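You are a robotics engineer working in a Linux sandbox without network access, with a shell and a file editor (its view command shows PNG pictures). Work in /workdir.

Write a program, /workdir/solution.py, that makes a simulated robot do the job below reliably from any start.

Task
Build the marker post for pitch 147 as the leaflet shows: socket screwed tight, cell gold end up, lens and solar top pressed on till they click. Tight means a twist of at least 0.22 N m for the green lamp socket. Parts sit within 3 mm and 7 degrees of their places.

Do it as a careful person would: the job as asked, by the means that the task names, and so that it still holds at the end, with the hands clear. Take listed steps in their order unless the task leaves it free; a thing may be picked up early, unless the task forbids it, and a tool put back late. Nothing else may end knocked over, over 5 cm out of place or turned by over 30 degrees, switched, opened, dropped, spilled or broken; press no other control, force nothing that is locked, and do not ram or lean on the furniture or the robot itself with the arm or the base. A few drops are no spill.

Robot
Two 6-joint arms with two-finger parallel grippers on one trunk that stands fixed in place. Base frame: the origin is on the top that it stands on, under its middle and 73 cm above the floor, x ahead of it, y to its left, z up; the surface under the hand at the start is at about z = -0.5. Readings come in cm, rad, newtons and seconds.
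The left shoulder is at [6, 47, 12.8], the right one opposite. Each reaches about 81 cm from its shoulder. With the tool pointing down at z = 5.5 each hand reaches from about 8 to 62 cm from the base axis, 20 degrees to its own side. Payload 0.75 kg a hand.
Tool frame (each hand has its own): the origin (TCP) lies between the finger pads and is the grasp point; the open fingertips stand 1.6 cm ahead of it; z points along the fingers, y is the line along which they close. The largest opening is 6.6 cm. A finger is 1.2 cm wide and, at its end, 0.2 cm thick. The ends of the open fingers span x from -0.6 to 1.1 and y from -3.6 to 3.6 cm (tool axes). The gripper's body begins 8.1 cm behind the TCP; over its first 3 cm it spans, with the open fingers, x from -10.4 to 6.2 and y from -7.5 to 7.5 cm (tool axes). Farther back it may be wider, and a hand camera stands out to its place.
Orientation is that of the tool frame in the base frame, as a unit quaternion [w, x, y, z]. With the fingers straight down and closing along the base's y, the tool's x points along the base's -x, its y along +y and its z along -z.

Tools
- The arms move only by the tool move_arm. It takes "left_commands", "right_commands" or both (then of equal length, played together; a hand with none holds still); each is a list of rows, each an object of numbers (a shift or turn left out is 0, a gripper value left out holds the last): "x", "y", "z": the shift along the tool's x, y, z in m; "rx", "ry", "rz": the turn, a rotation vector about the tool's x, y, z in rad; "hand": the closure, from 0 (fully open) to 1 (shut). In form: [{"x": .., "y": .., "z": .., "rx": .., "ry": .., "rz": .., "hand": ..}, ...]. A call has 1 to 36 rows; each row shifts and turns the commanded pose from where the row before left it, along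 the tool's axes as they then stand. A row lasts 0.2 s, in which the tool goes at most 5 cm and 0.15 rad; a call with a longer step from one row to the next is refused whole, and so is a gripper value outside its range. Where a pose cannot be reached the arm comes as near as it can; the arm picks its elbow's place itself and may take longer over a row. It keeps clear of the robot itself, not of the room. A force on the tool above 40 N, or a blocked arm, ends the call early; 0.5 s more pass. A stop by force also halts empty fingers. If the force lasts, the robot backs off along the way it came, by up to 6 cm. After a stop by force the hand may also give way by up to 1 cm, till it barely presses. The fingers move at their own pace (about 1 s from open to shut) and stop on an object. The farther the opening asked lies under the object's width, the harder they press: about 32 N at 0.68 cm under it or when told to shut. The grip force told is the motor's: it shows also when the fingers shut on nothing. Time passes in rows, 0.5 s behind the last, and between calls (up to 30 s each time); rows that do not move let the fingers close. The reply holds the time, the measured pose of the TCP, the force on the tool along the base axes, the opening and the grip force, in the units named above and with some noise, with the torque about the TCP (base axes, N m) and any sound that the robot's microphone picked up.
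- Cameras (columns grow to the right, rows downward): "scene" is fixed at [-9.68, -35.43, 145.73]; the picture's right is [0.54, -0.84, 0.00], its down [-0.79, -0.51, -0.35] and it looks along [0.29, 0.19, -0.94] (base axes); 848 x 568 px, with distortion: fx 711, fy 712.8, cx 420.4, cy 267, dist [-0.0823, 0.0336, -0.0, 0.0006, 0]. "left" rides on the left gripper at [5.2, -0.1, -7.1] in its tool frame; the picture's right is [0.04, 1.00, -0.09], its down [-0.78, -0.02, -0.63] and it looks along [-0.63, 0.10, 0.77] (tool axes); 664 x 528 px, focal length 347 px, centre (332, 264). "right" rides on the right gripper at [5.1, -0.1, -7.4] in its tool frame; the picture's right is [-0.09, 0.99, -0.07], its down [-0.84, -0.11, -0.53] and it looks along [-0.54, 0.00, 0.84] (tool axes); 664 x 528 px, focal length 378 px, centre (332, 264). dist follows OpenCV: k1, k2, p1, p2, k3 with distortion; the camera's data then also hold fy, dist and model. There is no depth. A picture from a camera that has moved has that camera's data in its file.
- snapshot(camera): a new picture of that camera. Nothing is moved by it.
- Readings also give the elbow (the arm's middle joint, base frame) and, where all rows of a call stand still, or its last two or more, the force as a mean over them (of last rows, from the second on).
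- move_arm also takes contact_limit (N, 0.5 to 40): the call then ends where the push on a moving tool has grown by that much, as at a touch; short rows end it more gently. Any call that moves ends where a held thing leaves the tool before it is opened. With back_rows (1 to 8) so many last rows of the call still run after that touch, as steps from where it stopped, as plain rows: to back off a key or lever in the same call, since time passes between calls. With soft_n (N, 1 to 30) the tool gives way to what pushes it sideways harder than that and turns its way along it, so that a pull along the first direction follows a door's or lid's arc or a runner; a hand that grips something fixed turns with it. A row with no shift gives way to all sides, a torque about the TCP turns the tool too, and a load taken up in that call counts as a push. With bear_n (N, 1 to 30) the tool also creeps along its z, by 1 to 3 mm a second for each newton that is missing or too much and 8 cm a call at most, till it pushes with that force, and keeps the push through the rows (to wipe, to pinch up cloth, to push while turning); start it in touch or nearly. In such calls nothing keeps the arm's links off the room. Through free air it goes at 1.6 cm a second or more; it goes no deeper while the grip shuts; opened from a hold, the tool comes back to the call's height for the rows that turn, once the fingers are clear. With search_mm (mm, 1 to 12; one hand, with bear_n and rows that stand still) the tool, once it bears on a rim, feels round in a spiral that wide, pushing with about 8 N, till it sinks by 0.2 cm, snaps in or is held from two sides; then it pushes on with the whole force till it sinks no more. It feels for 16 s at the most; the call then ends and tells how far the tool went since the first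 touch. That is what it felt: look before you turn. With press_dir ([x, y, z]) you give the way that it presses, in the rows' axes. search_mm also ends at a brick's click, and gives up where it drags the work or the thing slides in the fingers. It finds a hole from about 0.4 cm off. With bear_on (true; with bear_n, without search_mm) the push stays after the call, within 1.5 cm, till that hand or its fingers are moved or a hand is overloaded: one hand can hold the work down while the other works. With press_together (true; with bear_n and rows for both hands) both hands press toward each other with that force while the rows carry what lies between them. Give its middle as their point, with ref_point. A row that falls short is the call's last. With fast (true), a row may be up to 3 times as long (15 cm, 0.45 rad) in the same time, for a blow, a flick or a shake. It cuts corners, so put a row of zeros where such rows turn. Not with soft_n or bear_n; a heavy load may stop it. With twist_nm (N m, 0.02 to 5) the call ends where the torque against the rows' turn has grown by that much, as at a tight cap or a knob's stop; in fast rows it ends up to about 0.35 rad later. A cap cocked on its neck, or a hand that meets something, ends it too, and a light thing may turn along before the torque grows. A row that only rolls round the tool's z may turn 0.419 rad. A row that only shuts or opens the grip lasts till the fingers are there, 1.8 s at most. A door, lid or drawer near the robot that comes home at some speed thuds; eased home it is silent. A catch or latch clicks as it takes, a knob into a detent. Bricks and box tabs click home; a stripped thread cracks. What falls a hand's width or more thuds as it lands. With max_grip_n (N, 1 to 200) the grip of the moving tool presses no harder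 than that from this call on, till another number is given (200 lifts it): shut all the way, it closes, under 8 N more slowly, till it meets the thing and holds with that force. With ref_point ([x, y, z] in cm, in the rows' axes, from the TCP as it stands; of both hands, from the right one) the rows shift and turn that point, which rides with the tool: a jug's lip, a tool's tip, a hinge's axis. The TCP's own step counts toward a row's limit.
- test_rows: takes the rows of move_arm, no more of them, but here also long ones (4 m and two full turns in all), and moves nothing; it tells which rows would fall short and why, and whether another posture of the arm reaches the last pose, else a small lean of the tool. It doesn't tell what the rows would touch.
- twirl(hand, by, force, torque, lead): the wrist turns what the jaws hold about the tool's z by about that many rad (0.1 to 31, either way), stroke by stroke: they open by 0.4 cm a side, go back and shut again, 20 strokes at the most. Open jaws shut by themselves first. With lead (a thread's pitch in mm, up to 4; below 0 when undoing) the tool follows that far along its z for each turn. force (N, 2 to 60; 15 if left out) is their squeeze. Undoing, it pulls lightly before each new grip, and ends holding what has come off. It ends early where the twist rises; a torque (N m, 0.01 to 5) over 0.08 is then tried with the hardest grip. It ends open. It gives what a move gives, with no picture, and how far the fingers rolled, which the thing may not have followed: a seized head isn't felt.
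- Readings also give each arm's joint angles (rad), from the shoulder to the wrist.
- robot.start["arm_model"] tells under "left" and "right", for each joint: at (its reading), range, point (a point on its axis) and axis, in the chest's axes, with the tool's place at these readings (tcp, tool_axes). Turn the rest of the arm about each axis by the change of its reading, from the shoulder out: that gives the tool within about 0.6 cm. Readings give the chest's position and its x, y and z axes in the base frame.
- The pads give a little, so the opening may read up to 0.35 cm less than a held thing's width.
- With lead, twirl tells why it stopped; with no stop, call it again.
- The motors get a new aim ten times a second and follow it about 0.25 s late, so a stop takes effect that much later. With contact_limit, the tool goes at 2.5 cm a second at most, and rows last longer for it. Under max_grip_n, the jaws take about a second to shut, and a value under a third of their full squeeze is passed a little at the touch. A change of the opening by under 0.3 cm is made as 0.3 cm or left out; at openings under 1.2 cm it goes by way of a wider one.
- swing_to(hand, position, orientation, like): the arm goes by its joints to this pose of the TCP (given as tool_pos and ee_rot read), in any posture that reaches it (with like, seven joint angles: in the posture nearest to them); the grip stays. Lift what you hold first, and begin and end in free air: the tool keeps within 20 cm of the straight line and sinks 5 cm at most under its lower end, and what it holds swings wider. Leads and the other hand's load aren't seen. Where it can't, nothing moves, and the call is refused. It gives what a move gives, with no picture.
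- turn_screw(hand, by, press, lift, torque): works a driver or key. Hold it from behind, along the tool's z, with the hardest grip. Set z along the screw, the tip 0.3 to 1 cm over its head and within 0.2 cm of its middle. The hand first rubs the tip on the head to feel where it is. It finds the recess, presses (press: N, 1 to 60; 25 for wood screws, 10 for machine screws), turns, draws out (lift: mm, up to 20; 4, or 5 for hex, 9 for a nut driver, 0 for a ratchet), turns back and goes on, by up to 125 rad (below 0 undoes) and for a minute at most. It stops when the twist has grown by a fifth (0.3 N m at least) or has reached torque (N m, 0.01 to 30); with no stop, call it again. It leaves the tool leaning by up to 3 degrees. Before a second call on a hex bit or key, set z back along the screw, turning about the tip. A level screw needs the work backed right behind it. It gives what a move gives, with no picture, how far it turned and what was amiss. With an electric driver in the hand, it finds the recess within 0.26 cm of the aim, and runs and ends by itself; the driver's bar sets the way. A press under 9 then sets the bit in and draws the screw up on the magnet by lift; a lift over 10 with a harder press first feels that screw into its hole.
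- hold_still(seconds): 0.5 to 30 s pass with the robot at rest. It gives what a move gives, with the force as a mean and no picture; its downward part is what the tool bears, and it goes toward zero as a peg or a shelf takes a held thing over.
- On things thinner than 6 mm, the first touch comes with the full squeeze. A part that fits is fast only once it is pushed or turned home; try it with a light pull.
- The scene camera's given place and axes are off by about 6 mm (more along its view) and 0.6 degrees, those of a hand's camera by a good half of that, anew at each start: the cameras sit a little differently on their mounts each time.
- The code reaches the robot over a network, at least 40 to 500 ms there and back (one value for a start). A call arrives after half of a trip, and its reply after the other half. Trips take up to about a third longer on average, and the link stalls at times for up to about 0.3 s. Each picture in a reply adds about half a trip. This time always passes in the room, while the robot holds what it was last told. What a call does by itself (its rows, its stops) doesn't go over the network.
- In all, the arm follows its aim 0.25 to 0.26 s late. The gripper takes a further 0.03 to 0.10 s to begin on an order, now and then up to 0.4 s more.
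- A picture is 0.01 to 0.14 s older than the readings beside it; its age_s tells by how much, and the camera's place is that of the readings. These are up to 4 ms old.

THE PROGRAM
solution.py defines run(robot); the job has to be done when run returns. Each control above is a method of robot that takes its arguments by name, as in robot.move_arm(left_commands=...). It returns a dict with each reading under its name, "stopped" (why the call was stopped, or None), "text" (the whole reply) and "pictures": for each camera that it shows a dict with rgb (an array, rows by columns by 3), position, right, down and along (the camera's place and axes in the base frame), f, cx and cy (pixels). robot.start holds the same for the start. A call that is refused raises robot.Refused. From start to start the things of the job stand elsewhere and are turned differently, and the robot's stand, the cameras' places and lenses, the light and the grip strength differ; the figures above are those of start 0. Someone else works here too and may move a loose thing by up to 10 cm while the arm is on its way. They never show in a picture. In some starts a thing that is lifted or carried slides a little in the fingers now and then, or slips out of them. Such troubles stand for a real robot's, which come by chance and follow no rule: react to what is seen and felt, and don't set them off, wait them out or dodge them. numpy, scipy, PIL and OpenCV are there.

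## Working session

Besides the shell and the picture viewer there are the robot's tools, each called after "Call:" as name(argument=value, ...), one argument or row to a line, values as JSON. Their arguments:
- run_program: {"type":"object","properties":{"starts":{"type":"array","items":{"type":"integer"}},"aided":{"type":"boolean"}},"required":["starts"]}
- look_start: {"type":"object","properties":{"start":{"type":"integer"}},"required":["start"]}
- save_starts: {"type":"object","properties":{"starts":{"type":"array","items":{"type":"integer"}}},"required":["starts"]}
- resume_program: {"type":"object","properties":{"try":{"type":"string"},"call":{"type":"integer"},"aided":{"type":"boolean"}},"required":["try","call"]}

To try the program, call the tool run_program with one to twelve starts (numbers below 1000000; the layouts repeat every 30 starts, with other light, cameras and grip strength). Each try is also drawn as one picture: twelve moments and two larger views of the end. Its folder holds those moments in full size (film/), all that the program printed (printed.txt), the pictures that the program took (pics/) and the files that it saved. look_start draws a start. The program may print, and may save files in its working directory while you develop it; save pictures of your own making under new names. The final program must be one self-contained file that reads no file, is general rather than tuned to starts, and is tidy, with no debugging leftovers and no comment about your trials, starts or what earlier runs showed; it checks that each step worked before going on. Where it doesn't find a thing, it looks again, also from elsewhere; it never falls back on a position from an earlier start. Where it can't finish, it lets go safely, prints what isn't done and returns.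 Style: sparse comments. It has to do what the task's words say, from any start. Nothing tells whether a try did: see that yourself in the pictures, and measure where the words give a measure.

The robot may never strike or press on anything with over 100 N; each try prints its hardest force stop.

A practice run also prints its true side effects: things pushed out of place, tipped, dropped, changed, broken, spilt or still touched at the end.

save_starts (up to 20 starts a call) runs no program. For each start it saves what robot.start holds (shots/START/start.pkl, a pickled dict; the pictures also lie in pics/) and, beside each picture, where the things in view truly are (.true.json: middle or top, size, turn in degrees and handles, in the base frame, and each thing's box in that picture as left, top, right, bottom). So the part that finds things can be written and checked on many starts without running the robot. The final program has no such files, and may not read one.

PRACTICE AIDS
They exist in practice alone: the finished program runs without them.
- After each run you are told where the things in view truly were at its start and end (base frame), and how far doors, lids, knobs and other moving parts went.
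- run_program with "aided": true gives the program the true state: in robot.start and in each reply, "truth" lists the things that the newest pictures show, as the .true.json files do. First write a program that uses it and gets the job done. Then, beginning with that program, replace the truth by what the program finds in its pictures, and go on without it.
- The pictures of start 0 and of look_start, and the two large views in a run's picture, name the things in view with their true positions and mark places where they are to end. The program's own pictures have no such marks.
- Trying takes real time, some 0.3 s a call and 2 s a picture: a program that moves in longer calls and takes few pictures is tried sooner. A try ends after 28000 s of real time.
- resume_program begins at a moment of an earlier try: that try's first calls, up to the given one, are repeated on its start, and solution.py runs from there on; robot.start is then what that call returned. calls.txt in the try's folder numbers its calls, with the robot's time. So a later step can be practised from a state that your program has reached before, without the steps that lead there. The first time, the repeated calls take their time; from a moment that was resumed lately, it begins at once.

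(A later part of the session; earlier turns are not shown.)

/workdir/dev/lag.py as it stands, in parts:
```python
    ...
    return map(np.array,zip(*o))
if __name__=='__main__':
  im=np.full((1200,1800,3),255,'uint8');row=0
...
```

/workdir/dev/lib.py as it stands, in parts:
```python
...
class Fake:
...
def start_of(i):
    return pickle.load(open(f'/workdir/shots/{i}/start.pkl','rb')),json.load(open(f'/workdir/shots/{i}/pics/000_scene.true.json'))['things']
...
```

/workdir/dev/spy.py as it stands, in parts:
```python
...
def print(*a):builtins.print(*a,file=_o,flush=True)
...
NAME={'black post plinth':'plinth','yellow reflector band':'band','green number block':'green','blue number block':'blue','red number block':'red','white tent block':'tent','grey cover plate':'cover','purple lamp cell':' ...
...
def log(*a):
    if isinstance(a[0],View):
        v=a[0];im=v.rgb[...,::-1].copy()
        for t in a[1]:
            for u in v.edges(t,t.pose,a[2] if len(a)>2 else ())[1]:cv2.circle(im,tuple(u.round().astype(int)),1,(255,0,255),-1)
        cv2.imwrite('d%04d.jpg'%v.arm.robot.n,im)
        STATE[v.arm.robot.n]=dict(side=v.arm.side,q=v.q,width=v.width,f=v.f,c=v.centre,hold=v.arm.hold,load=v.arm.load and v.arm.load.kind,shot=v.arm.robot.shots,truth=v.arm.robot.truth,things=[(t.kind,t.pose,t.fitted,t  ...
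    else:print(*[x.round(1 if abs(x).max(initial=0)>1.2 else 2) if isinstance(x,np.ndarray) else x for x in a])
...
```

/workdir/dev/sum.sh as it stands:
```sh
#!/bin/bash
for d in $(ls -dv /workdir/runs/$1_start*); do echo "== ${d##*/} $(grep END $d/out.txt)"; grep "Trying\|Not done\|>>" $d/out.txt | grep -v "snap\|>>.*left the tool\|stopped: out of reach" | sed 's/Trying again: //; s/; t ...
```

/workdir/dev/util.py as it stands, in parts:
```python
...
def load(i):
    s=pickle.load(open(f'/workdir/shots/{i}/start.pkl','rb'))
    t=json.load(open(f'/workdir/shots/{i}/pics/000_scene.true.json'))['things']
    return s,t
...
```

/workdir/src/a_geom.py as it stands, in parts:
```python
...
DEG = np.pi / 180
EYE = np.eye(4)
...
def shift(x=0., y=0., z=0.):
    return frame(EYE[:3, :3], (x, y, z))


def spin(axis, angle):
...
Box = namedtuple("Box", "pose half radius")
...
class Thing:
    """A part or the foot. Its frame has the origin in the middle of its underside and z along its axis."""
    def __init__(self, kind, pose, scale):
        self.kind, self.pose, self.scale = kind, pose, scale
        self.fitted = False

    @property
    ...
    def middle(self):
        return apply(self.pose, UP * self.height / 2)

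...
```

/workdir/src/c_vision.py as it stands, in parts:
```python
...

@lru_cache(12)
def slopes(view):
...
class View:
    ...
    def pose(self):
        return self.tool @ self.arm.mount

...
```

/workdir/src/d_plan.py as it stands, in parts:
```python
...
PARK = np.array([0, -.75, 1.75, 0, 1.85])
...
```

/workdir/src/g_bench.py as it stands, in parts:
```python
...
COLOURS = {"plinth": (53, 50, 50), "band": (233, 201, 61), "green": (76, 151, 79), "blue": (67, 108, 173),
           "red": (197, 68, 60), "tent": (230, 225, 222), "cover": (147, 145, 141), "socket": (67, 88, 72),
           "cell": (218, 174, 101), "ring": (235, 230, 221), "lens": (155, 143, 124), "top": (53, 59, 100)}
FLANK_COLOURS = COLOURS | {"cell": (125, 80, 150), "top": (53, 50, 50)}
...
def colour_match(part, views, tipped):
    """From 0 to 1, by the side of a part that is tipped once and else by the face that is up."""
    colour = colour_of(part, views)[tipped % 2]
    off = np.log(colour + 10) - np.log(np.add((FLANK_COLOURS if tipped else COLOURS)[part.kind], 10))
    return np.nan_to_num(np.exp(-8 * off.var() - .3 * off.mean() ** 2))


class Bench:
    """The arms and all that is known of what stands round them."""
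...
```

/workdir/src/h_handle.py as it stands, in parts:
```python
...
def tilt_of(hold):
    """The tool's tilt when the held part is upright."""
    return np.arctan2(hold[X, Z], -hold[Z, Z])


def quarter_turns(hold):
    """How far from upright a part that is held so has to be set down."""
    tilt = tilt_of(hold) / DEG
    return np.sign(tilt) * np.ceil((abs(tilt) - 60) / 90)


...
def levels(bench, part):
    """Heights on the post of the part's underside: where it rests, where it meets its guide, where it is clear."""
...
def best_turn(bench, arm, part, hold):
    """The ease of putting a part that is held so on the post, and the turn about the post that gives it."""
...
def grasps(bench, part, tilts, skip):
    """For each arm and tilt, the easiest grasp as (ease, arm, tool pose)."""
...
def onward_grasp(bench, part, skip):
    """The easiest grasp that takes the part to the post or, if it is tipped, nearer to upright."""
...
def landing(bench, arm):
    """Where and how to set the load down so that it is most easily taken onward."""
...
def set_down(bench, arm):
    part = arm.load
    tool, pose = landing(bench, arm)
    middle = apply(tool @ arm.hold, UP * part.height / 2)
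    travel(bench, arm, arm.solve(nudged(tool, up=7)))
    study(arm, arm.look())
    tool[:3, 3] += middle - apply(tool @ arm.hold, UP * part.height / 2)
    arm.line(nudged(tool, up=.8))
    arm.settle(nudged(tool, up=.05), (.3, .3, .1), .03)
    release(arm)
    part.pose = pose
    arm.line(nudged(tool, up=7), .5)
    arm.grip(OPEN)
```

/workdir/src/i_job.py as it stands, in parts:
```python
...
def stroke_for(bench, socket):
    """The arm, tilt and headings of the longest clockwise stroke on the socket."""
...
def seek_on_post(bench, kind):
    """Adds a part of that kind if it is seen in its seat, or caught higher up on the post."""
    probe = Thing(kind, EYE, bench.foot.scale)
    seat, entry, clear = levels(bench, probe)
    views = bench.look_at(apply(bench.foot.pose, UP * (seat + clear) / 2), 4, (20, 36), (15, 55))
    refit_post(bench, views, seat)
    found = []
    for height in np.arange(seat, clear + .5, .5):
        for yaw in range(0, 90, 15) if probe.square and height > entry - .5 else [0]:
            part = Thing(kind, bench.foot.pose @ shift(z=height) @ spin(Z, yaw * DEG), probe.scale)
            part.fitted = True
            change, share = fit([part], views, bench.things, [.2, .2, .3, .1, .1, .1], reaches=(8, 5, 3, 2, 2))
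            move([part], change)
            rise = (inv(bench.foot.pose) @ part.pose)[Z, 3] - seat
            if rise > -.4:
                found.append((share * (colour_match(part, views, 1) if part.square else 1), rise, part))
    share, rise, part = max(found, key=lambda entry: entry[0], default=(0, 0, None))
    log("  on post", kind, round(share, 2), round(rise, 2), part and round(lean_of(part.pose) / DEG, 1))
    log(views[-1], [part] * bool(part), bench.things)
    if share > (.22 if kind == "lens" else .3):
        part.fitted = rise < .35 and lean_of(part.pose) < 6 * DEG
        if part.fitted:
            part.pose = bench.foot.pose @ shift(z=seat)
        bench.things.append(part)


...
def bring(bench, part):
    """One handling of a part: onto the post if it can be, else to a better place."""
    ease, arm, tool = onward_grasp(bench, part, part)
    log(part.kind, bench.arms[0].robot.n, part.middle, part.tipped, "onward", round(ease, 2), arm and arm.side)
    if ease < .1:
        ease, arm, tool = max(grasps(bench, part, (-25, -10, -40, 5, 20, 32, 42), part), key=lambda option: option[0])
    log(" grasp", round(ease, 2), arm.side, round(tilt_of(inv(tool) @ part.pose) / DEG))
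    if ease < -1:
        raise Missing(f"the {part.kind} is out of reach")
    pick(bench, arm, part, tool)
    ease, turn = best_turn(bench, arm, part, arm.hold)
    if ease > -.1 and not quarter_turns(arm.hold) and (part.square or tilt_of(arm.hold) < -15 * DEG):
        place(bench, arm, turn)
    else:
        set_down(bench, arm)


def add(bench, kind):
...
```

View /tmp/m.png

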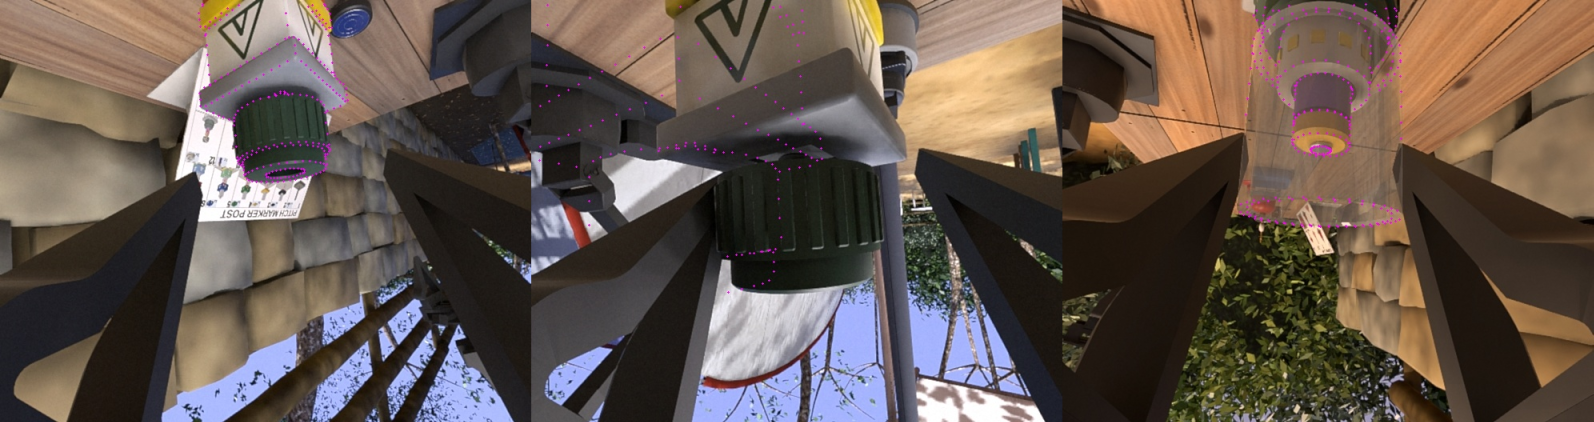

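```bash
cd /workdir; python3 - <<'E'
from dev.ed import *
sub('c',('@lru_cache(20)','@lru_cache(12)'))
sub('g',('np.log(colour + 10) - np.log(np.add((FLANK_COLOURS if tipped else COLOURS)[part.kind], 10))','np.log(colour + 30) - np.log(np.add((FLANK_COLOURS if tipped else COLOURS)[part.kind], 30))'),
('-8 * off.var() - .3 * off.mean() ** 2','-9 * off.var() - .4 * off.mean() ** 2'))
sub('i',('share * (colour_match(part, views, 1) if part.square else 1)','share * (np.sqrt(colour_match(part, views, 1)) if part.square else 1)'))
E
cat > dev/t_plan.py <<'E'
from dev.lib import *
import dev.lib as L
def bench_of(i):
    st,_=start_of(i);T={}
    for f in glob.glob(f'shots/{i}/pics/*.true.json'):
        for x in json.load(open(f))['things']:T[x['name'],round(x['centre'][0])]=x
    T=list(T.values());ft=[x for x in T if 'foot' in x['name']]
    if not ft:return None
    b=Bench(Fake(st));sc=(ft[0]['size'][0]+ft[0]['size'][2])/38.8
    b.things=sorted([Thing(NAME[x['name']],shift(*x['centre'][:2])@spin(Z,x['yaw']*DEG),sc) for x in T if x['name'] in NAME],key=lambda t:t.kind!='foot')
    b.foot=b.things[0];b.foot.fitted=True;b.places=np.array([t.middle[:2] for t in b.things]);b.fixtures=[]
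    for x in T:
        if x['name']=='leaflet':
            p=shift(*x['centre'][:2])@spin(Z,x['yaw']*DEG);b.fixtures=[Box(p@shift(y=7),(20,2.5,25),0),Box(p@shift(0,-1,12)@spin(X,60*DEG),(20,14.5,1.3),0),Box(p@shift(y=68),(200,50,200),0)]
    for a in b.arms:a.q=np.r_[PARK,0];a.errors[2]=.5
    return b
def chain_of(b,part):
    s=''
    for k in range(6):
        ease,arm,tool=onward_grasp(b,part,part)
        if ease<.1:ease,arm,tool=max(grasps(b,part,(-25,-10,-40,5,20,32,42),part),key=lambda o:o[0])
        hold=inv(tool)@part.pose;s+=f'{arm.side[0]}{ease:.1f}'.replace('0.','.')
        e,turn=best_turn(b,arm,part,hold)
        if e>-.1 and not quarter_turns(hold) and (part.square or tilt_of(hold)<-15*DEG):return s if k or min(e,ease)<.25 else '',k
        arm.load,arm.hold=part,hold
        try:part.pose=landing(b,arm)[1]
        except Trouble:s+='X'
        arm.load=None;s+='>'
    return s+'FAIL',k
if __name__=='__main__':
  for i in map(int,sys.argv[1:]):
    b=bench_of(i)
    if not b:continue
    out=[]
    for kind in ['plinth','band','green','blue','red','band','tent','cover','socket','cell','ring','lens','top']:
        ps=[t for t in b.things if t.kind==kind and not t.fitted]
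        if ps:
            part=ps[0];s,k=chain_of(b,part)
            if s and (k>1 or '-' in s or '.0' in s.replace('1.0','') or '.1' in s or '.2' in s):out.append(kind+':'+s)
        else:part=Thing(kind,EYE,b.foot.scale);b.things.append(part)
        part.pose=b.foot.pose@shift(z=levels(b,part)[0]);part.fitted=True
        if kind=='socket':out.append(f'stroke{len(stroke_for(b,part)[2])*3}')
    print(i,*out)
E
(python3 dev/t_plan.py $(seq 0 14) > /tmp/p1 & python3 dev/t_plan.py $(seq 15 29) > /tmp/p2; wait); cat /tmp/p1 /tmp/p2
```

```text
0 stroke228
1 plinth:l.2 band:l.2 stroke159
2 stroke159
3 red:l-.1>l1.0 tent:r.2 stroke171
5 stroke180
6 stroke195
7 stroke228
8 green:l.2 stroke186
9 stroke174
10 stroke225
11 stroke231
12 stroke180
13 stroke213
14 stroke168
15 band:l.2 stroke210
16 stroke237
17 stroke168
18 stroke243
19 green:r.2 stroke186
20 stroke165
21 stroke162
22 stroke225
24 stroke144
25 stroke159
26 stroke186
27 plinth:l.1 band:l.2 stroke243
28 stroke177
```

```bash
cd /workdir; python3 - <<'E'
from dev.ed import *
sub('a',('        self.fitted = False\n','        self.fitted, self.relays = False, 0\n'))
sub('h',('    part.pose = pose\n','    part.pose, part.relays = pose, part.relays + 1\n'))
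sub('i',('    if ease < .1:\n','    if ease < max(.1 - .06 * part.relays, -.1):\n'))
E
./mk
```

```text
(no output)
```

Call:
run_program(
  starts=[0,1,2,3,7,8,10,11,24,27],
  aided=true,
)

```text
start 0: the program ran to its end; ended at 2185 s after 1118 calls; force stops 0; side effects: none; picture: runs/021_start0/film.png
truly, at the start (base frame, cm): black post plinth middle [27.5, 12.4, 0.3], turned 151.0 degrees; yellow reflector band middle [23.8, -52.8, 0.0], turned 134.0 degrees; green number block middle [53.1, -51.2, 1.0], turned 152.0 degrees; blue number block middle [48.4, -1.0, 1.0], turned 140.0 degrees; red number block middle [0.8, 19.7, 1.0], turned -23.0 degrees; yellow reflector band middle [17.4, -1.8, 0.0], turned 5.0 degrees; white tent block middle [43.6, 15.7, 1.0], turned -110.0 degrees; grey cover plate middle [44.8, -17.5, 0.0], turned -88.0 degrees; purple lamp cell middle [32.2, -28.3, 1.8], turned 54.0 degrees; white light ring middle [20.5, 22.8, 0.2], turned -72.0 degrees; green lamp socket middle [27.8, -41.5, 0.9], turned 157.0 degrees; clear lamp lens middle [18.0, -13.1, 1.8], turned -77.0 degrees; black solar top middle [44.0, -27.0, 0.3], turned -76.0 degrees; marker post foot middle [30.9, -8.5, 10.0], turned -80.0 degrees; leaflet middle [57.8, 26.3, 11.9], turned -80.0 degrees
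truly, at the end (base frame, cm): black post plinth middle [30.9, -8.6, 3.6], turned 100.0 degrees; yellow reflector band middle [30.8, -8.5, 4.9], turned 10.0 degrees; green number block middle [30.9, -8.5, 7.0], turned -81.0 degrees; blue number block middle [30.8, -8.5, 9.9], turned 100.0 degrees; red number block middle [31.0, -8.6, 12.9], turned -80.0 degrees; yellow reflector band middle [30.9, -8.5, 14.9], turned -81.0 degrees; white tent block middle [30.9, -8.5, 16.9], turned -170.0 degrees; grey cover plate middle [30.9, -8.5, 18.9], turned -81.0 degrees; purple lamp cell middle [30.9, -8.6, 23.1], turned 108.0 degrees; white light ring middle [30.9, -8.6, 22.8], turned -109.0 degrees; green lamp socket middle [30.9, -8.5, 20.7], turned 148.0 degrees; clear lamp lens middle [30.9, -8.5, 23.7], turned -127.0 degrees; black solar top middle [30.9, -8.5, 26.4], turned -82.0 degrees

start 1: the program ran to its end; ended at 2178 s after 1192 calls; force stops 0; side effects: none; picture: runs/021_start1/film.png
truly, at the start (base frame, cm): black post plinth middle [19.1, 27.8, 0.7], turned -64.0 degrees; yellow reflector band middle [27.7, 38.8, 0.4], turned -98.0 degrees; green number block middle [51.1, -25.3, 1.4], turned -132.0 degrees; blue number block middle [8.9, 20.4, 1.4], turned -140.0 degrees; red number block middle [37.7, 19.2, 1.4], turned -11.0 degrees; yellow reflector band middle [31.2, -38.0, 0.4], turned -96.0 degrees; white tent block middle [12.0, -20.7, 1.4], turned 22.0 degrees; grey cover plate middle [23.8, 13.2, 0.3], turned -60.0 degrees; purple lamp cell middle [26.7, -16.5, 2.3], turned 85.0 degrees; white light ring middle [31.4, -21.9, 0.6], turned -111.0 degrees; green lamp socket middle [48.4, 0.9, 1.3], turned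 78.0 degrees; clear lamp lens middle [36.6, 39.2, 2.4], turned 76.0 degrees; black solar top middle [26.9, 28.4, 0.7], turned -119.0 degrees; marker post foot middle [32.9, 0.5, 11.4], turned -67.0 degrees; leaflet middle [53.7, 34.0, 12.0], turned -77.0 degrees
truly, at the end (base frame, cm): black post plinth middle [32.9, 0.6, 4.2], turned 113.0 degrees; yellow reflector band middle [32.9, 0.4, 5.8], turned 113.0 degrees; green number block middle [32.9, 0.5, 8.0], turned -67.0 degrees; blue number block middle [32.9, 0.5, 11.3], turned 112.0 degrees; red number block middle [32.9, 0.5, 14.5], turned -67.0 degrees; yellow reflector band middle [32.9, 0.5, 16.8], turned -158.0 degrees; white tent block middle [32.9, 0.5, 19.0], turned -68.0 degrees; grey cover plate middle [32.9, 0.5, 21.1], turned -68.0 degrees; purple lamp cell middle [32.9, 0.6, 25.8], turned 106.0 degrees; white light ring middle [32.9, 0.6, 25.5], turned -61.0 degrees; green lamp socket middle [32.9, 0.5, 23.2], turned -122.0 degrees; clear lamp lens middle [32.9, 0.5, 26.5], turned 67.0 degrees; black solar top middle [32.9, 0.5, 29.4], turned -159.0 degrees; leaflet middle [53.7, 34.0, 12.0], turned -77.0 degrees

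start 2: the program ran to its end; ended at 2623 s after 1325 calls; force stops 0; side effects: none; picture: runs/021_start2/film.png
truly, at the start (base frame, cm): black post plinth middle [42.2, 21.4, -0.1], turned -117.0 degrees; yellow reflector band middle [56.4, -22.2, -0.4], turned -94.0 degrees; green number block middle [43.1, -20.4, 0.6], turned 1.0 degrees; blue number block middle [32.9, -22.3, 0.6], turned -20.0 degrees; red number block middle [50.0, -2.7, 0.6], turned -129.0 degrees; yellow reflector band middle [35.3, 40.0, -0.4], turned 111.0 degrees; white tent block middle [27.6, 31.4, 0.6], turned -45.0 degrees; grey cover plate middle [47.2, -33.5, -0.5], turned 164.0 degrees; purple lamp cell middle [21.0, 5.6, 1.5], turned 114.0 degrees; white light ring middle [22.8, -3.1, -0.2], turned 43.0 degrees; green lamp socket middle [20.1, -35.1, 0.5], turned 16.0 degrees; clear lamp lens middle [29.0, 12.9, 1.5], turned 9.0 degrees; black solar top middle [34.9, 25.2, -0.1], turned 97.0 degrees; marker post foot middle [33.9, 0.8, 10.1], turned -84.0 degrees; leaflet middle [59.9, 38.4, 13.2], turned -81.0 degrees
truly, at the end (base frame, cm): black post plinth middle [33.9, 0.7, 3.3], turned -84.0 degrees; yellow reflector band middle [34.0, 0.7, 4.8], turned -84.0 degrees; green number block middle [33.9, 0.7, 6.9], turned 95.0 degrees; blue number block middle [33.9, 0.7, 10.0], turned 5.0 degrees; red number block middle [33.9, 0.7, 13.1], turned -174.0 degrees; yellow reflector band middle [33.9, 0.7, 15.2], turned 6.0 degrees; white tent block middle [33.9, 0.7, 17.4], turned -175.0 degrees; grey cover plate middle [33.9, 0.7, 19.4], turned -86.0 degrees; purple lamp cell middle [33.9, 0.7, 23.8], turned 163.0 degrees; white light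 ring middle [33.9, 0.6, 23.6], turned 78.0 degrees; green lamp socket middle [33.9, 0.7, 21.3], turned 135.0 degrees; clear lamp lens middle [33.9, 0.7, 24.5], turned -18.0 degrees; black solar top middle [33.9, 0.7, 27.3], turned 41.0 degrees

start 3: the program ran to its end; ended at 2285 s after 1303 calls; force stops 0; side effects: none; picture: runs/021_start3/film.png
truly, at the start (base frame, cm): black post plinth middle [37.3, 37.7, 0.5], turned 100.0 degrees; yellow reflector band middle [24.3, 42.6, 0.2], turned 86.0 degrees; green number block middle [48.1, 19.4, 1.2], turned 112.0 degrees; blue number block middle [33.6, 10.4, 1.2], turned -180.0 degrees; red number block middle [46.7, -2.0, 1.2], turned -179.0 degrees; yellow reflector band middle [60.5, -11.6, 0.2], turned -50.0 degrees; white tent block middle [47.6, -12.4, 1.2], turned -136.0 degrees; grey cover plate middle [14.0, 29.8, 0.1], turned -6.0 degrees; purple lamp cell middle [57.8, -30.3, 2.0], turned 158.0 degrees; white light ring middle [42.2, -44.9, 0.4], turned 173.0 degrees; green lamp socket middle [22.7, 3.8, 1.1], turned 51.0 degrees; clear lamp lens middle [48.3, -21.3, 2.0], turned -22.0 degrees; marker post foot middle [35.0, -2.8, 10.4], turned -83.0 degrees; leaflet middle [62.1, 23.9, 12.7], turned -83.0 degrees
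truly, at the end (base frame, cm): black post plinth middle [35.0, -2.9, 3.8], turned 7.0 degrees; yellow reflector band middle [35.1, -2.8, 15.4], turned -84.0 degrees; green number block middle [35.1, -2.9, 7.3], turned 97.0 degrees; blue number block middle [35.1, -2.9, 10.3], turned -173.0 degrees; red number block middle [35.1, -2.9, 13.3], turned 6.0 degrees; yellow reflector band middle [35.0, -2.8, 5.2], turned 6.0 degrees; white tent block middle [35.1, -2.8, 17.4], turned -174.0 degrees; grey cover plate middle [35.1, -2.9, 19.4], turned 97.0 degrees; purple lamp cell middle [35.1, -2.8, 23.7], turned 164.0 degrees; white light ring middle [35.1, -2.8, 23.4], turned -167.0 degrees; green lamp socket middle [35.1, -2.8, 21.3], turned 43.0 degrees; clear lamp lens middle [35.1, -2.8, 24.3], turned -30.0 degrees; black solar top middle [35.1, -2.8, 27.0], turned 71.0 degrees

start 7: the program ran to its end; ended at 2369 s after 1296 calls; force stops 0; side effects: none; picture: runs/021_start7/film.png
truly, at the start (base frame, cm): black post plinth middle [38.4, 31.9, 0.4], turned 112.0 degrees; yellow reflector band middle [42.5, -32.8, 0.1], turned -106.0 degrees; green number block middle [35.7, -51.3, 1.1], turned -51.0 degrees; blue number block middle [29.5, 13.9, 1.1], turned 161.0 degrees; red number block middle [37.9, 2.3, 1.1], turned 43.0 degrees; yellow reflector band middle [8.9, 23.6, 0.1], turned -166.0 degrees; white tent block middle [26.9, 5.8, 1.1], turned -170.0 degrees; grey cover plate middle [38.8, 15.3, 0.0], turned 16.0 degrees; purple lamp cell middle [47.9, -17.4, 1.9], turned 92.0 degrees; white light ring middle [18.1, -12.8, 0.3], turned 174.0 degrees; green lamp socket middle [28.0, -44.3, 1.0], turned 161.0 degrees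; clear lamp lens middle [28.3, -26.6, 2.0], turned 63.0 degrees; black solar top middle [20.5, -5.7, 0.4], turned -80.0 degrees; marker post foot middle [33.5, -10.4, 10.8], turned -96.0 degrees; leaflet middle [64.8, 17.2, 11.9], turned -92.0 degrees
truly, at the end (base frame, cm): black post plinth middle [33.4, -11.2, 3.7], turned -6.0 degrees; yellow reflector band middle [33.4, -11.3, 5.1], turned 174.0 degrees; green number block middle [33.4, -11.2, 7.1], turned 84.0 degrees; blue number block middle [33.4, -11.3, 10.1], turned -96.0 degrees; red number block middle [33.4, -11.2, 13.1], turned 84.0 degrees; yellow reflector band middle [33.4, -11.2, 15.2], turned 174.0 degrees; white tent block middle [33.4, -11.2, 17.2], turned -97.0 degrees; grey cover plate middle [33.4, -11.2, 19.2], turned 83.0 degrees; purple lamp cell middle [33.4, -11.2, 23.5], turned 84.0 degrees; green lamp socket middle [33.4, -11.2, 21.1], turned 37.0 degrees; clear lamp lens middle [33.4, -11.2, 24.1], turned 101.0 degrees; black solar top middle [33.4, -11.2, 26.8], turned -51.0 degrees

start 8: the program ran to its end; ended at 1889 s after 1113 calls; force stops 0; side effects: none; picture: runs/021_start8/film.png
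truly, at the start (base frame, cm): black post plinth middle [22.9, 20.1, 0.5], turned -108.0 degrees; yellow reflector band middle [31.8, 26.2, 0.2], turned 59.0 degrees; green number block middle [47.6, -6.0, 1.2], turned -98.0 degrees; blue number block middle [18.0, 9.9, 1.2], turned -150.0 degrees; red number block middle [19.7, -6.6, 1.2], turned 150.0 degrees; yellow reflector band middle [41.8, -37.2, 0.2], turned -178.0 degrees; white tent block middle [41.2, 20.3, 1.2], turned -39.0 degrees; grey cover plate middle [50.5, -15.8, 0.1], turned 179.0 degrees; purple lamp cell middle [28.6, -30.3, 2.1], turned -5.0 degrees; white light ring middle [31.9, -24.4, 0.4], turned 166.0 degrees; green lamp socket middle [29.6, -49.0, 1.1], turned -80.0 degrees; clear lamp lens middle [51.5, 26.0, 2.2], turned 141.0 degrees; black solar top middle [5.2, 17.1, 0.5], turned -139.0 degrees; marker post foot middle [34.3, -5.4, 11.1], turned -94.0 degrees; leaflet middle [66.2, 11.1, 13.4], turned -98.0 degrees
truly, at the end (base frame, cm): black post plinth middle [34.4, -5.4, 4.0], turned 176.0 degrees; yellow reflector band middle [34.4, -5.4, 5.5], turned 86.0 degrees; green number block middle [34.3, -5.4, 7.7], turned -93.0 degrees; blue number block middle [34.4, -5.4, 11.0], turned -94.0 degrees; red number block middle [34.3, -5.4, 14.2], turned 85.0 degrees; yellow reflector band middle [34.3, -5.4, 16.4], turned 175.0 degrees; white tent block middle [34.3, -5.3, 18.6], turned 176.0 degrees; grey cover plate middle [34.3, -5.4, 20.7], turned 175.0 degrees; purple lamp cell middle [34.4, -5.3, 25.3], turned 35.0 degrees; white light ring middle [34.4, -5.3, 25.0], turned -155.0 degrees; green lamp socket middle [34.3, -5.4, 22.7], turned -141.0 degrees; clear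 lamp lens middle [34.3, -5.4, 26.0], turned 75.0 degrees; black solar top middle [34.3, -5.4, 28.9], turned 171.0 degrees

start 10: the program ran to its end; ended at 2176 s after 1187 calls; force stops 0; side effects: none; picture: runs/021_start10/film.png
truly, at the start (base frame, cm): black post plinth middle [0.7, -14.6, 0.6], turned -61.0 degrees; yellow reflector band middle [29.5, 39.1, 0.3], turned 45.0 degrees; red number block middle [13.3, 18.8, 1.3], turned 169.0 degrees; blue number block middle [41.8, -8.6, 1.3], turned -115.0 degrees; green number block middle [35.8, 13.6, 1.3], turned -28.0 degrees; yellow reflector band middle [17.2, 26.3, 0.3], turned 1.0 degrees; white tent block middle [27.4, 23.3, 1.3], turned -177.0 degrees; grey cover plate middle [12.8, -27.3, 0.2], turned -48.0 degrees; purple lamp cell middle [40.7, 1.3, 2.1], turned -158.0 degrees; white light ring middle [6.9, 14.9, 0.5], turned -171.0 degrees; green lamp socket middle [20.5, -11.4, 1.2], turned -73.0 degrees; clear lamp lens middle [26.1, -31.4, 2.2], turned 73.0 degrees; black solar top middle [27.0, -20.4, 0.6], turned 146.0 degrees; marker post foot middle [22.8, 4.3, 10.7], turned -90.0 degrees; leaflet middle [51.9, 26.8, 12.4], turned -88.0 degrees
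truly, at the end (base frame, cm): black post plinth middle [22.7, 4.5, 3.9], turned 0.0 degrees; yellow reflector band middle [22.6, 4.5, 15.7], turned -91.0 degrees; red number block middle [22.7, 4.5, 7.5], turned 179.0 degrees; blue number block middle [22.7, 4.5, 10.6], turned -91.0 degrees; green number block middle [22.7, 4.4, 13.6], turned -90.0 degrees; yellow reflector band middle [22.6, 4.4, 5.4], turned 91.0 degrees; white tent block middle [22.7, 4.4, 17.8], turned 179.0 degrees; grey cover plate middle [22.6, 4.5, 19.9], turned 89.0 degrees; purple lamp cell middle [22.7, 4.5, 24.2], turned -156.0 degrees; white light ring middle [22.7, 4.5, 24.0], turned -170.0 degrees; green lamp socket middle [22.7, 4.5, 21.8], turned 139.0 degrees; clear lamp lens middle [22.7, 4.5, 24.9], turned 153.0 degrees; black solar top middle [22.7, 4.5, 27.7], turned -159.0 degrees

start 11: the program ran to its end; ended at 2202 s after 1205 calls; force stops 0; side effects: none; picture: runs/021_start11/film.png
truly, at the start (base frame, cm): black post plinth middle [42.1, -47.3, 0.2], turned 80.0 degrees; yellow reflector band middle [33.9, -33.1, -0.1], turned 36.0 degrees; green number block middle [43.7, 2.5, 0.9], turned 64.0 degrees; blue number block middle [29.1, -64.8, 0.9], turned 44.0 degrees; red number block middle [42.8, -27.3, 0.9], turned -20.0 degrees; yellow reflector band middle [15.1, 28.6, -0.1], turned -56.0 degrees; white tent block middle [27.7, 18.3, 0.9], turned -166.0 degrees; grey cover plate middle [34.4, 0.9, -0.2], turned 89.0 degrees; purple lamp cell middle [18.4, -18.0, 1.9], turned -109.0 degrees; white light ring middle [43.5, 22.4, 0.1], turned -121.0 degrees; green lamp socket middle [19.2, -12.4, 0.8], turned -3.0 degrees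; clear lamp lens middle [11.8, 12.0, 1.9], turned -30.0 degrees; black solar top middle [29.2, -46.4, 0.2], turned -101.0 degrees; marker post foot middle [32.5, -15.7, 11.2], turned -113.0 degrees
truly, at the end (base frame, cm): black post plinth middle [32.4, -16.0, 3.9], turned 67.0 degrees; yellow reflector band middle [32.4, -15.9, 16.8], turned -24.0 degrees; green number block middle [32.4, -15.9, 7.8], turned -24.0 degrees; blue number block middle [32.4, -15.9, 11.1], turned 66.0 degrees; red number block middle [32.4, -16.0, 14.5], turned -114.0 degrees; yellow reflector band middle [32.4, -15.9, 5.5], turned 67.0 degrees; white tent block middle [32.4, -15.9, 19.1], turned 156.0 degrees; grey cover plate middle [32.4, -16.0, 21.4], turned 155.0 degrees; white light ring middle [32.4, -15.8, 25.9], turned 141.0 degrees; green lamp socket middle [32.4, -15.9, 23.5], turned 124.0 degrees; clear lamp lens middle [32.4, -15.9, 26.9], turned -57.0 degrees; black solar top middle [32.4, -15.9, 29.9], turned -95.0 degrees

start 24: the program ran to its end; ended at 2282 s after 1224 calls; force stops 0; side effects: none; picture: runs/021_start24/film.png
truly, at the start (base frame, cm): black post plinth middle [46.9, 11.3, -0.1], turned -148.0 degrees; yellow reflector band middle [12.3, 4.3, -0.4], turned 83.0 degrees; green number block middle [39.5, 25.1, 0.7], turned 168.0 degrees; blue number block middle [43.3, -16.4, 0.7], turned -172.0 degrees; red number block middle [30.0, 22.9, 0.7], turned 61.0 degrees; yellow reflector band middle [56.1, -37.9, -0.4], turned -103.0 degrees; white tent block middle [36.2, 13.7, 0.7], turned -170.0 degrees; grey cover plate middle [9.7, 22.6, -0.5], turned 107.0 degrees; purple lamp cell middle [47.0, -32.9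, 1.6], turned -94.0 degrees; white light ring middle [35.5, -23.2, -0.2], turned -60.0 degrees; green lamp socket middle [22.0, -30.0, 0.6], turned -35.0 degrees; clear lamp lens middle [29.5, -37.0, 1.7], turned 58.0 degrees; black solar top middle [42.7, 40.7, -0.1], turned -137.0 degrees; marker post foot middle [35.3, -0.1, 10.9], turned -82.0 degrees; leaflet middle [61.0, 21.6, 11.8], turned -83.0 degrees
truly, at the end (base frame, cm): black post plinth middle [35.3, 0.0, 3.6], turned -82.0 degrees; yellow reflector band middle [35.2, -0.1, 5.1], turned 98.0 degrees; green number block middle [35.3, -0.1, 7.4], turned 97.0 degrees; blue number block middle [35.3, 0.0, 10.8], turned -83.0 degrees; red number block middle [35.2, -0.1, 14.1], turned 97.0 degrees; yellow reflector band middle [35.2, -0.1, 16.4], turned -83.0 degrees; white tent block middle [35.2, -0.1, 18.7], turned -173.0 degrees; grey cover plate middle [35.2, 0.0, 20.9], turned -174.0 degrees; white light ring middle [35.3, 0.0, 25.4], turned -83.0 degrees; green lamp socket middle [35.2, -0.1, 23.0], turned -68.0 degrees; clear lamp lens middle [35.2, -0.1, 26.4], turned 51.0 degrees; black solar top middle [35.2, -0.1, 29.3], turned 154.0 degrees

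start 27: the program ran to its end; ended at 2249 s after 1059 calls; force stops 0; side effects: none; picture: runs/021_start27/film.png
truly, at the start (base frame, cm): black post plinth middle [27.4, 25.7, 0.8], turned 108.0 degrees; yellow reflector band middle [7.0, 15.7, 0.5], turned 176.0 degrees; green number block middle [41.6, -16.3, 1.5], turned -177.0 degrees; red number block middle [23.2, 13.2, 1.5], turned -68.0 degrees; white tent block middle [19.2, -32.4, 1.5], turned 108.0 degrees; grey cover plate middle [46.9, -34.8, 0.4], turned -36.0 degrees; purple lamp cell middle [4.9, -10.6, 2.3], turned -178.0 degrees; white light ring middle [18.3, -24.9, 0.7], turned -86.0 degrees; green lamp socket middle [29.4, -19.2, 1.4], turned -152.0 degrees; clear lamp lens middle [50.6, -23.8, 2.3], turned 125.0 degrees; black solar top middle [35.4, 26.8, 0.8], turned 141.0 degrees; marker post foot middle [23.3, -8.6, 10.6], turned -79.0 degrees; leaflet middle [49.8, 25.7, 13.3], turned -81.0 degrees
truly, at the end (base frame, cm): black post plinth middle [23.3, -8.6, 4.1], turned 101.0 degrees; yellow reflector band middle [23.3, -8.6, 15.5], turned 100.0 degrees; green number block middle [23.3, -8.6, 7.5], turned -169.0 degrees; blue number block middle [23.3, -8.7, 10.5], turned 11.0 degrees; red number block middle [23.3, -8.7, 13.4], turned 10.0 degrees; yellow reflector band middle [23.2, -8.6, 5.4], turned -79.0 degrees; white tent block middle [23.3, -8.6, 17.5], turned -80.0 degrees; grey cover plate middle [23.3, -8.6, 19.5], turned 10.0 degrees; purple lamp cell middle [23.3, -8.6, 23.7], turned 133.0 degrees; white light ring middle [23.3, -8.5, 23.5], turned -99.0 degrees; green lamp socket middle [23.3, -8.6, 21.3], turned -54.0 degrees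; clear lamp lens middle [23.3, -8.6, 24.4], turned -165.0 degrees; black solar top middle [23.3, -8.6, 27.0], turned 76.0 degrees; leaflet middle [49.8, 25.7, 13.3], turned -81.0 degrees
```

```bash
cd /workdir && ls && ls src dev runs && wc -l src/*.py && dev/sum.sh 021
```

```text
dev
mk
pics
py
runs
shots
solution.py
src
start0
dev:
ba.pkl
ba.py
bias.py
cal.pkl
cal.py
calls.py
campose.py
crop.py
e1.py
e2.py
e3.py
e4.py
e5.py
ed.py
errm.py
fingfit.py
kin0.py
lag.py
lib.py
mkcal.py
mont.py
s1.py
shapefit.py
spy.py
stat.py
sum.sh
t_cal.py
t_det.py
t_plan.py
util.py
vis0.py
x0.py
x1.py
x2.py
x2h.py
x3.py
x4.py
x5.py
xcal.py

runs:
003_start0
004_start0
005_start0
005_start2
005_start5
006_start0
007_start0
008_start0
008_start5
009_start0
010_start0
010_start2
010_start5
011_start5
012_start5
013_start5
014_start5
015_start5
016_start17
016_start18
017_start0
017_start1
017_start11
017_start16
017_start17
017_start22
017_start23
017_start27
017_start29
017_start4
017_start7
017_start8
018_start5
019_start0
019_start1
019_start10
019_start11
019_start12
019_start2
019_start3
019_start4
019_start6
019_start7
019_start8
019_start9
020_start3
021_start0
021_start1
021_start10
021_start11
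021_start2
021_start24
021_start27
021_start3
021_start7
021_start8

src:
a_geom.py
b_arm.py
c_vision.py
d_plan.py
e_calib.py
f_find.py
g_bench.py
h_handle.py
i_job.py
  167 src/a_geom.py
  176 src/b_arm.py
  257 src/c_vision.py
  125 src/d_plan.py
   59 src/e_calib.py
  195 src/f_find.py
  176 src/g_bench.py
  214 src/h_handle.py
  359 src/i_job.py
 1728 total
== 021_start0 END calls 1118 shots 146 cpu 78 wall 2222
 the green is no longer where it was. |
== 021_start1 END calls 1192 shots 147 cpu 79 wall 2107
== 021_start2 END calls 1325 shots 163 cpu 87 wall 2485
 the band is no longer where it was. |
== 021_start3 END calls 1303 shots 159 cpu 83 wall 2311
 the left arm : the held thing left the tool |
== 021_start7 END calls 1296 shots 162 cpu 83 wall 2287
 the red is no longer where it was. | the lens did not click. |
== 021_start8 END calls 1113 shots 141 cpu 78 wall 1984
== 021_start10 END calls 1187 shots 152 cpu 81 wall 2093
 the left arm : the held thing left the tool |
== 021_start11 END calls 1205 shots 151 cpu 78 wall 2087
== 021_start24 END calls 1224 shots 155 cpu 83 wall 2280
== 021_start27 END calls 1059 shots 138 cpu 75 wall 2272
```

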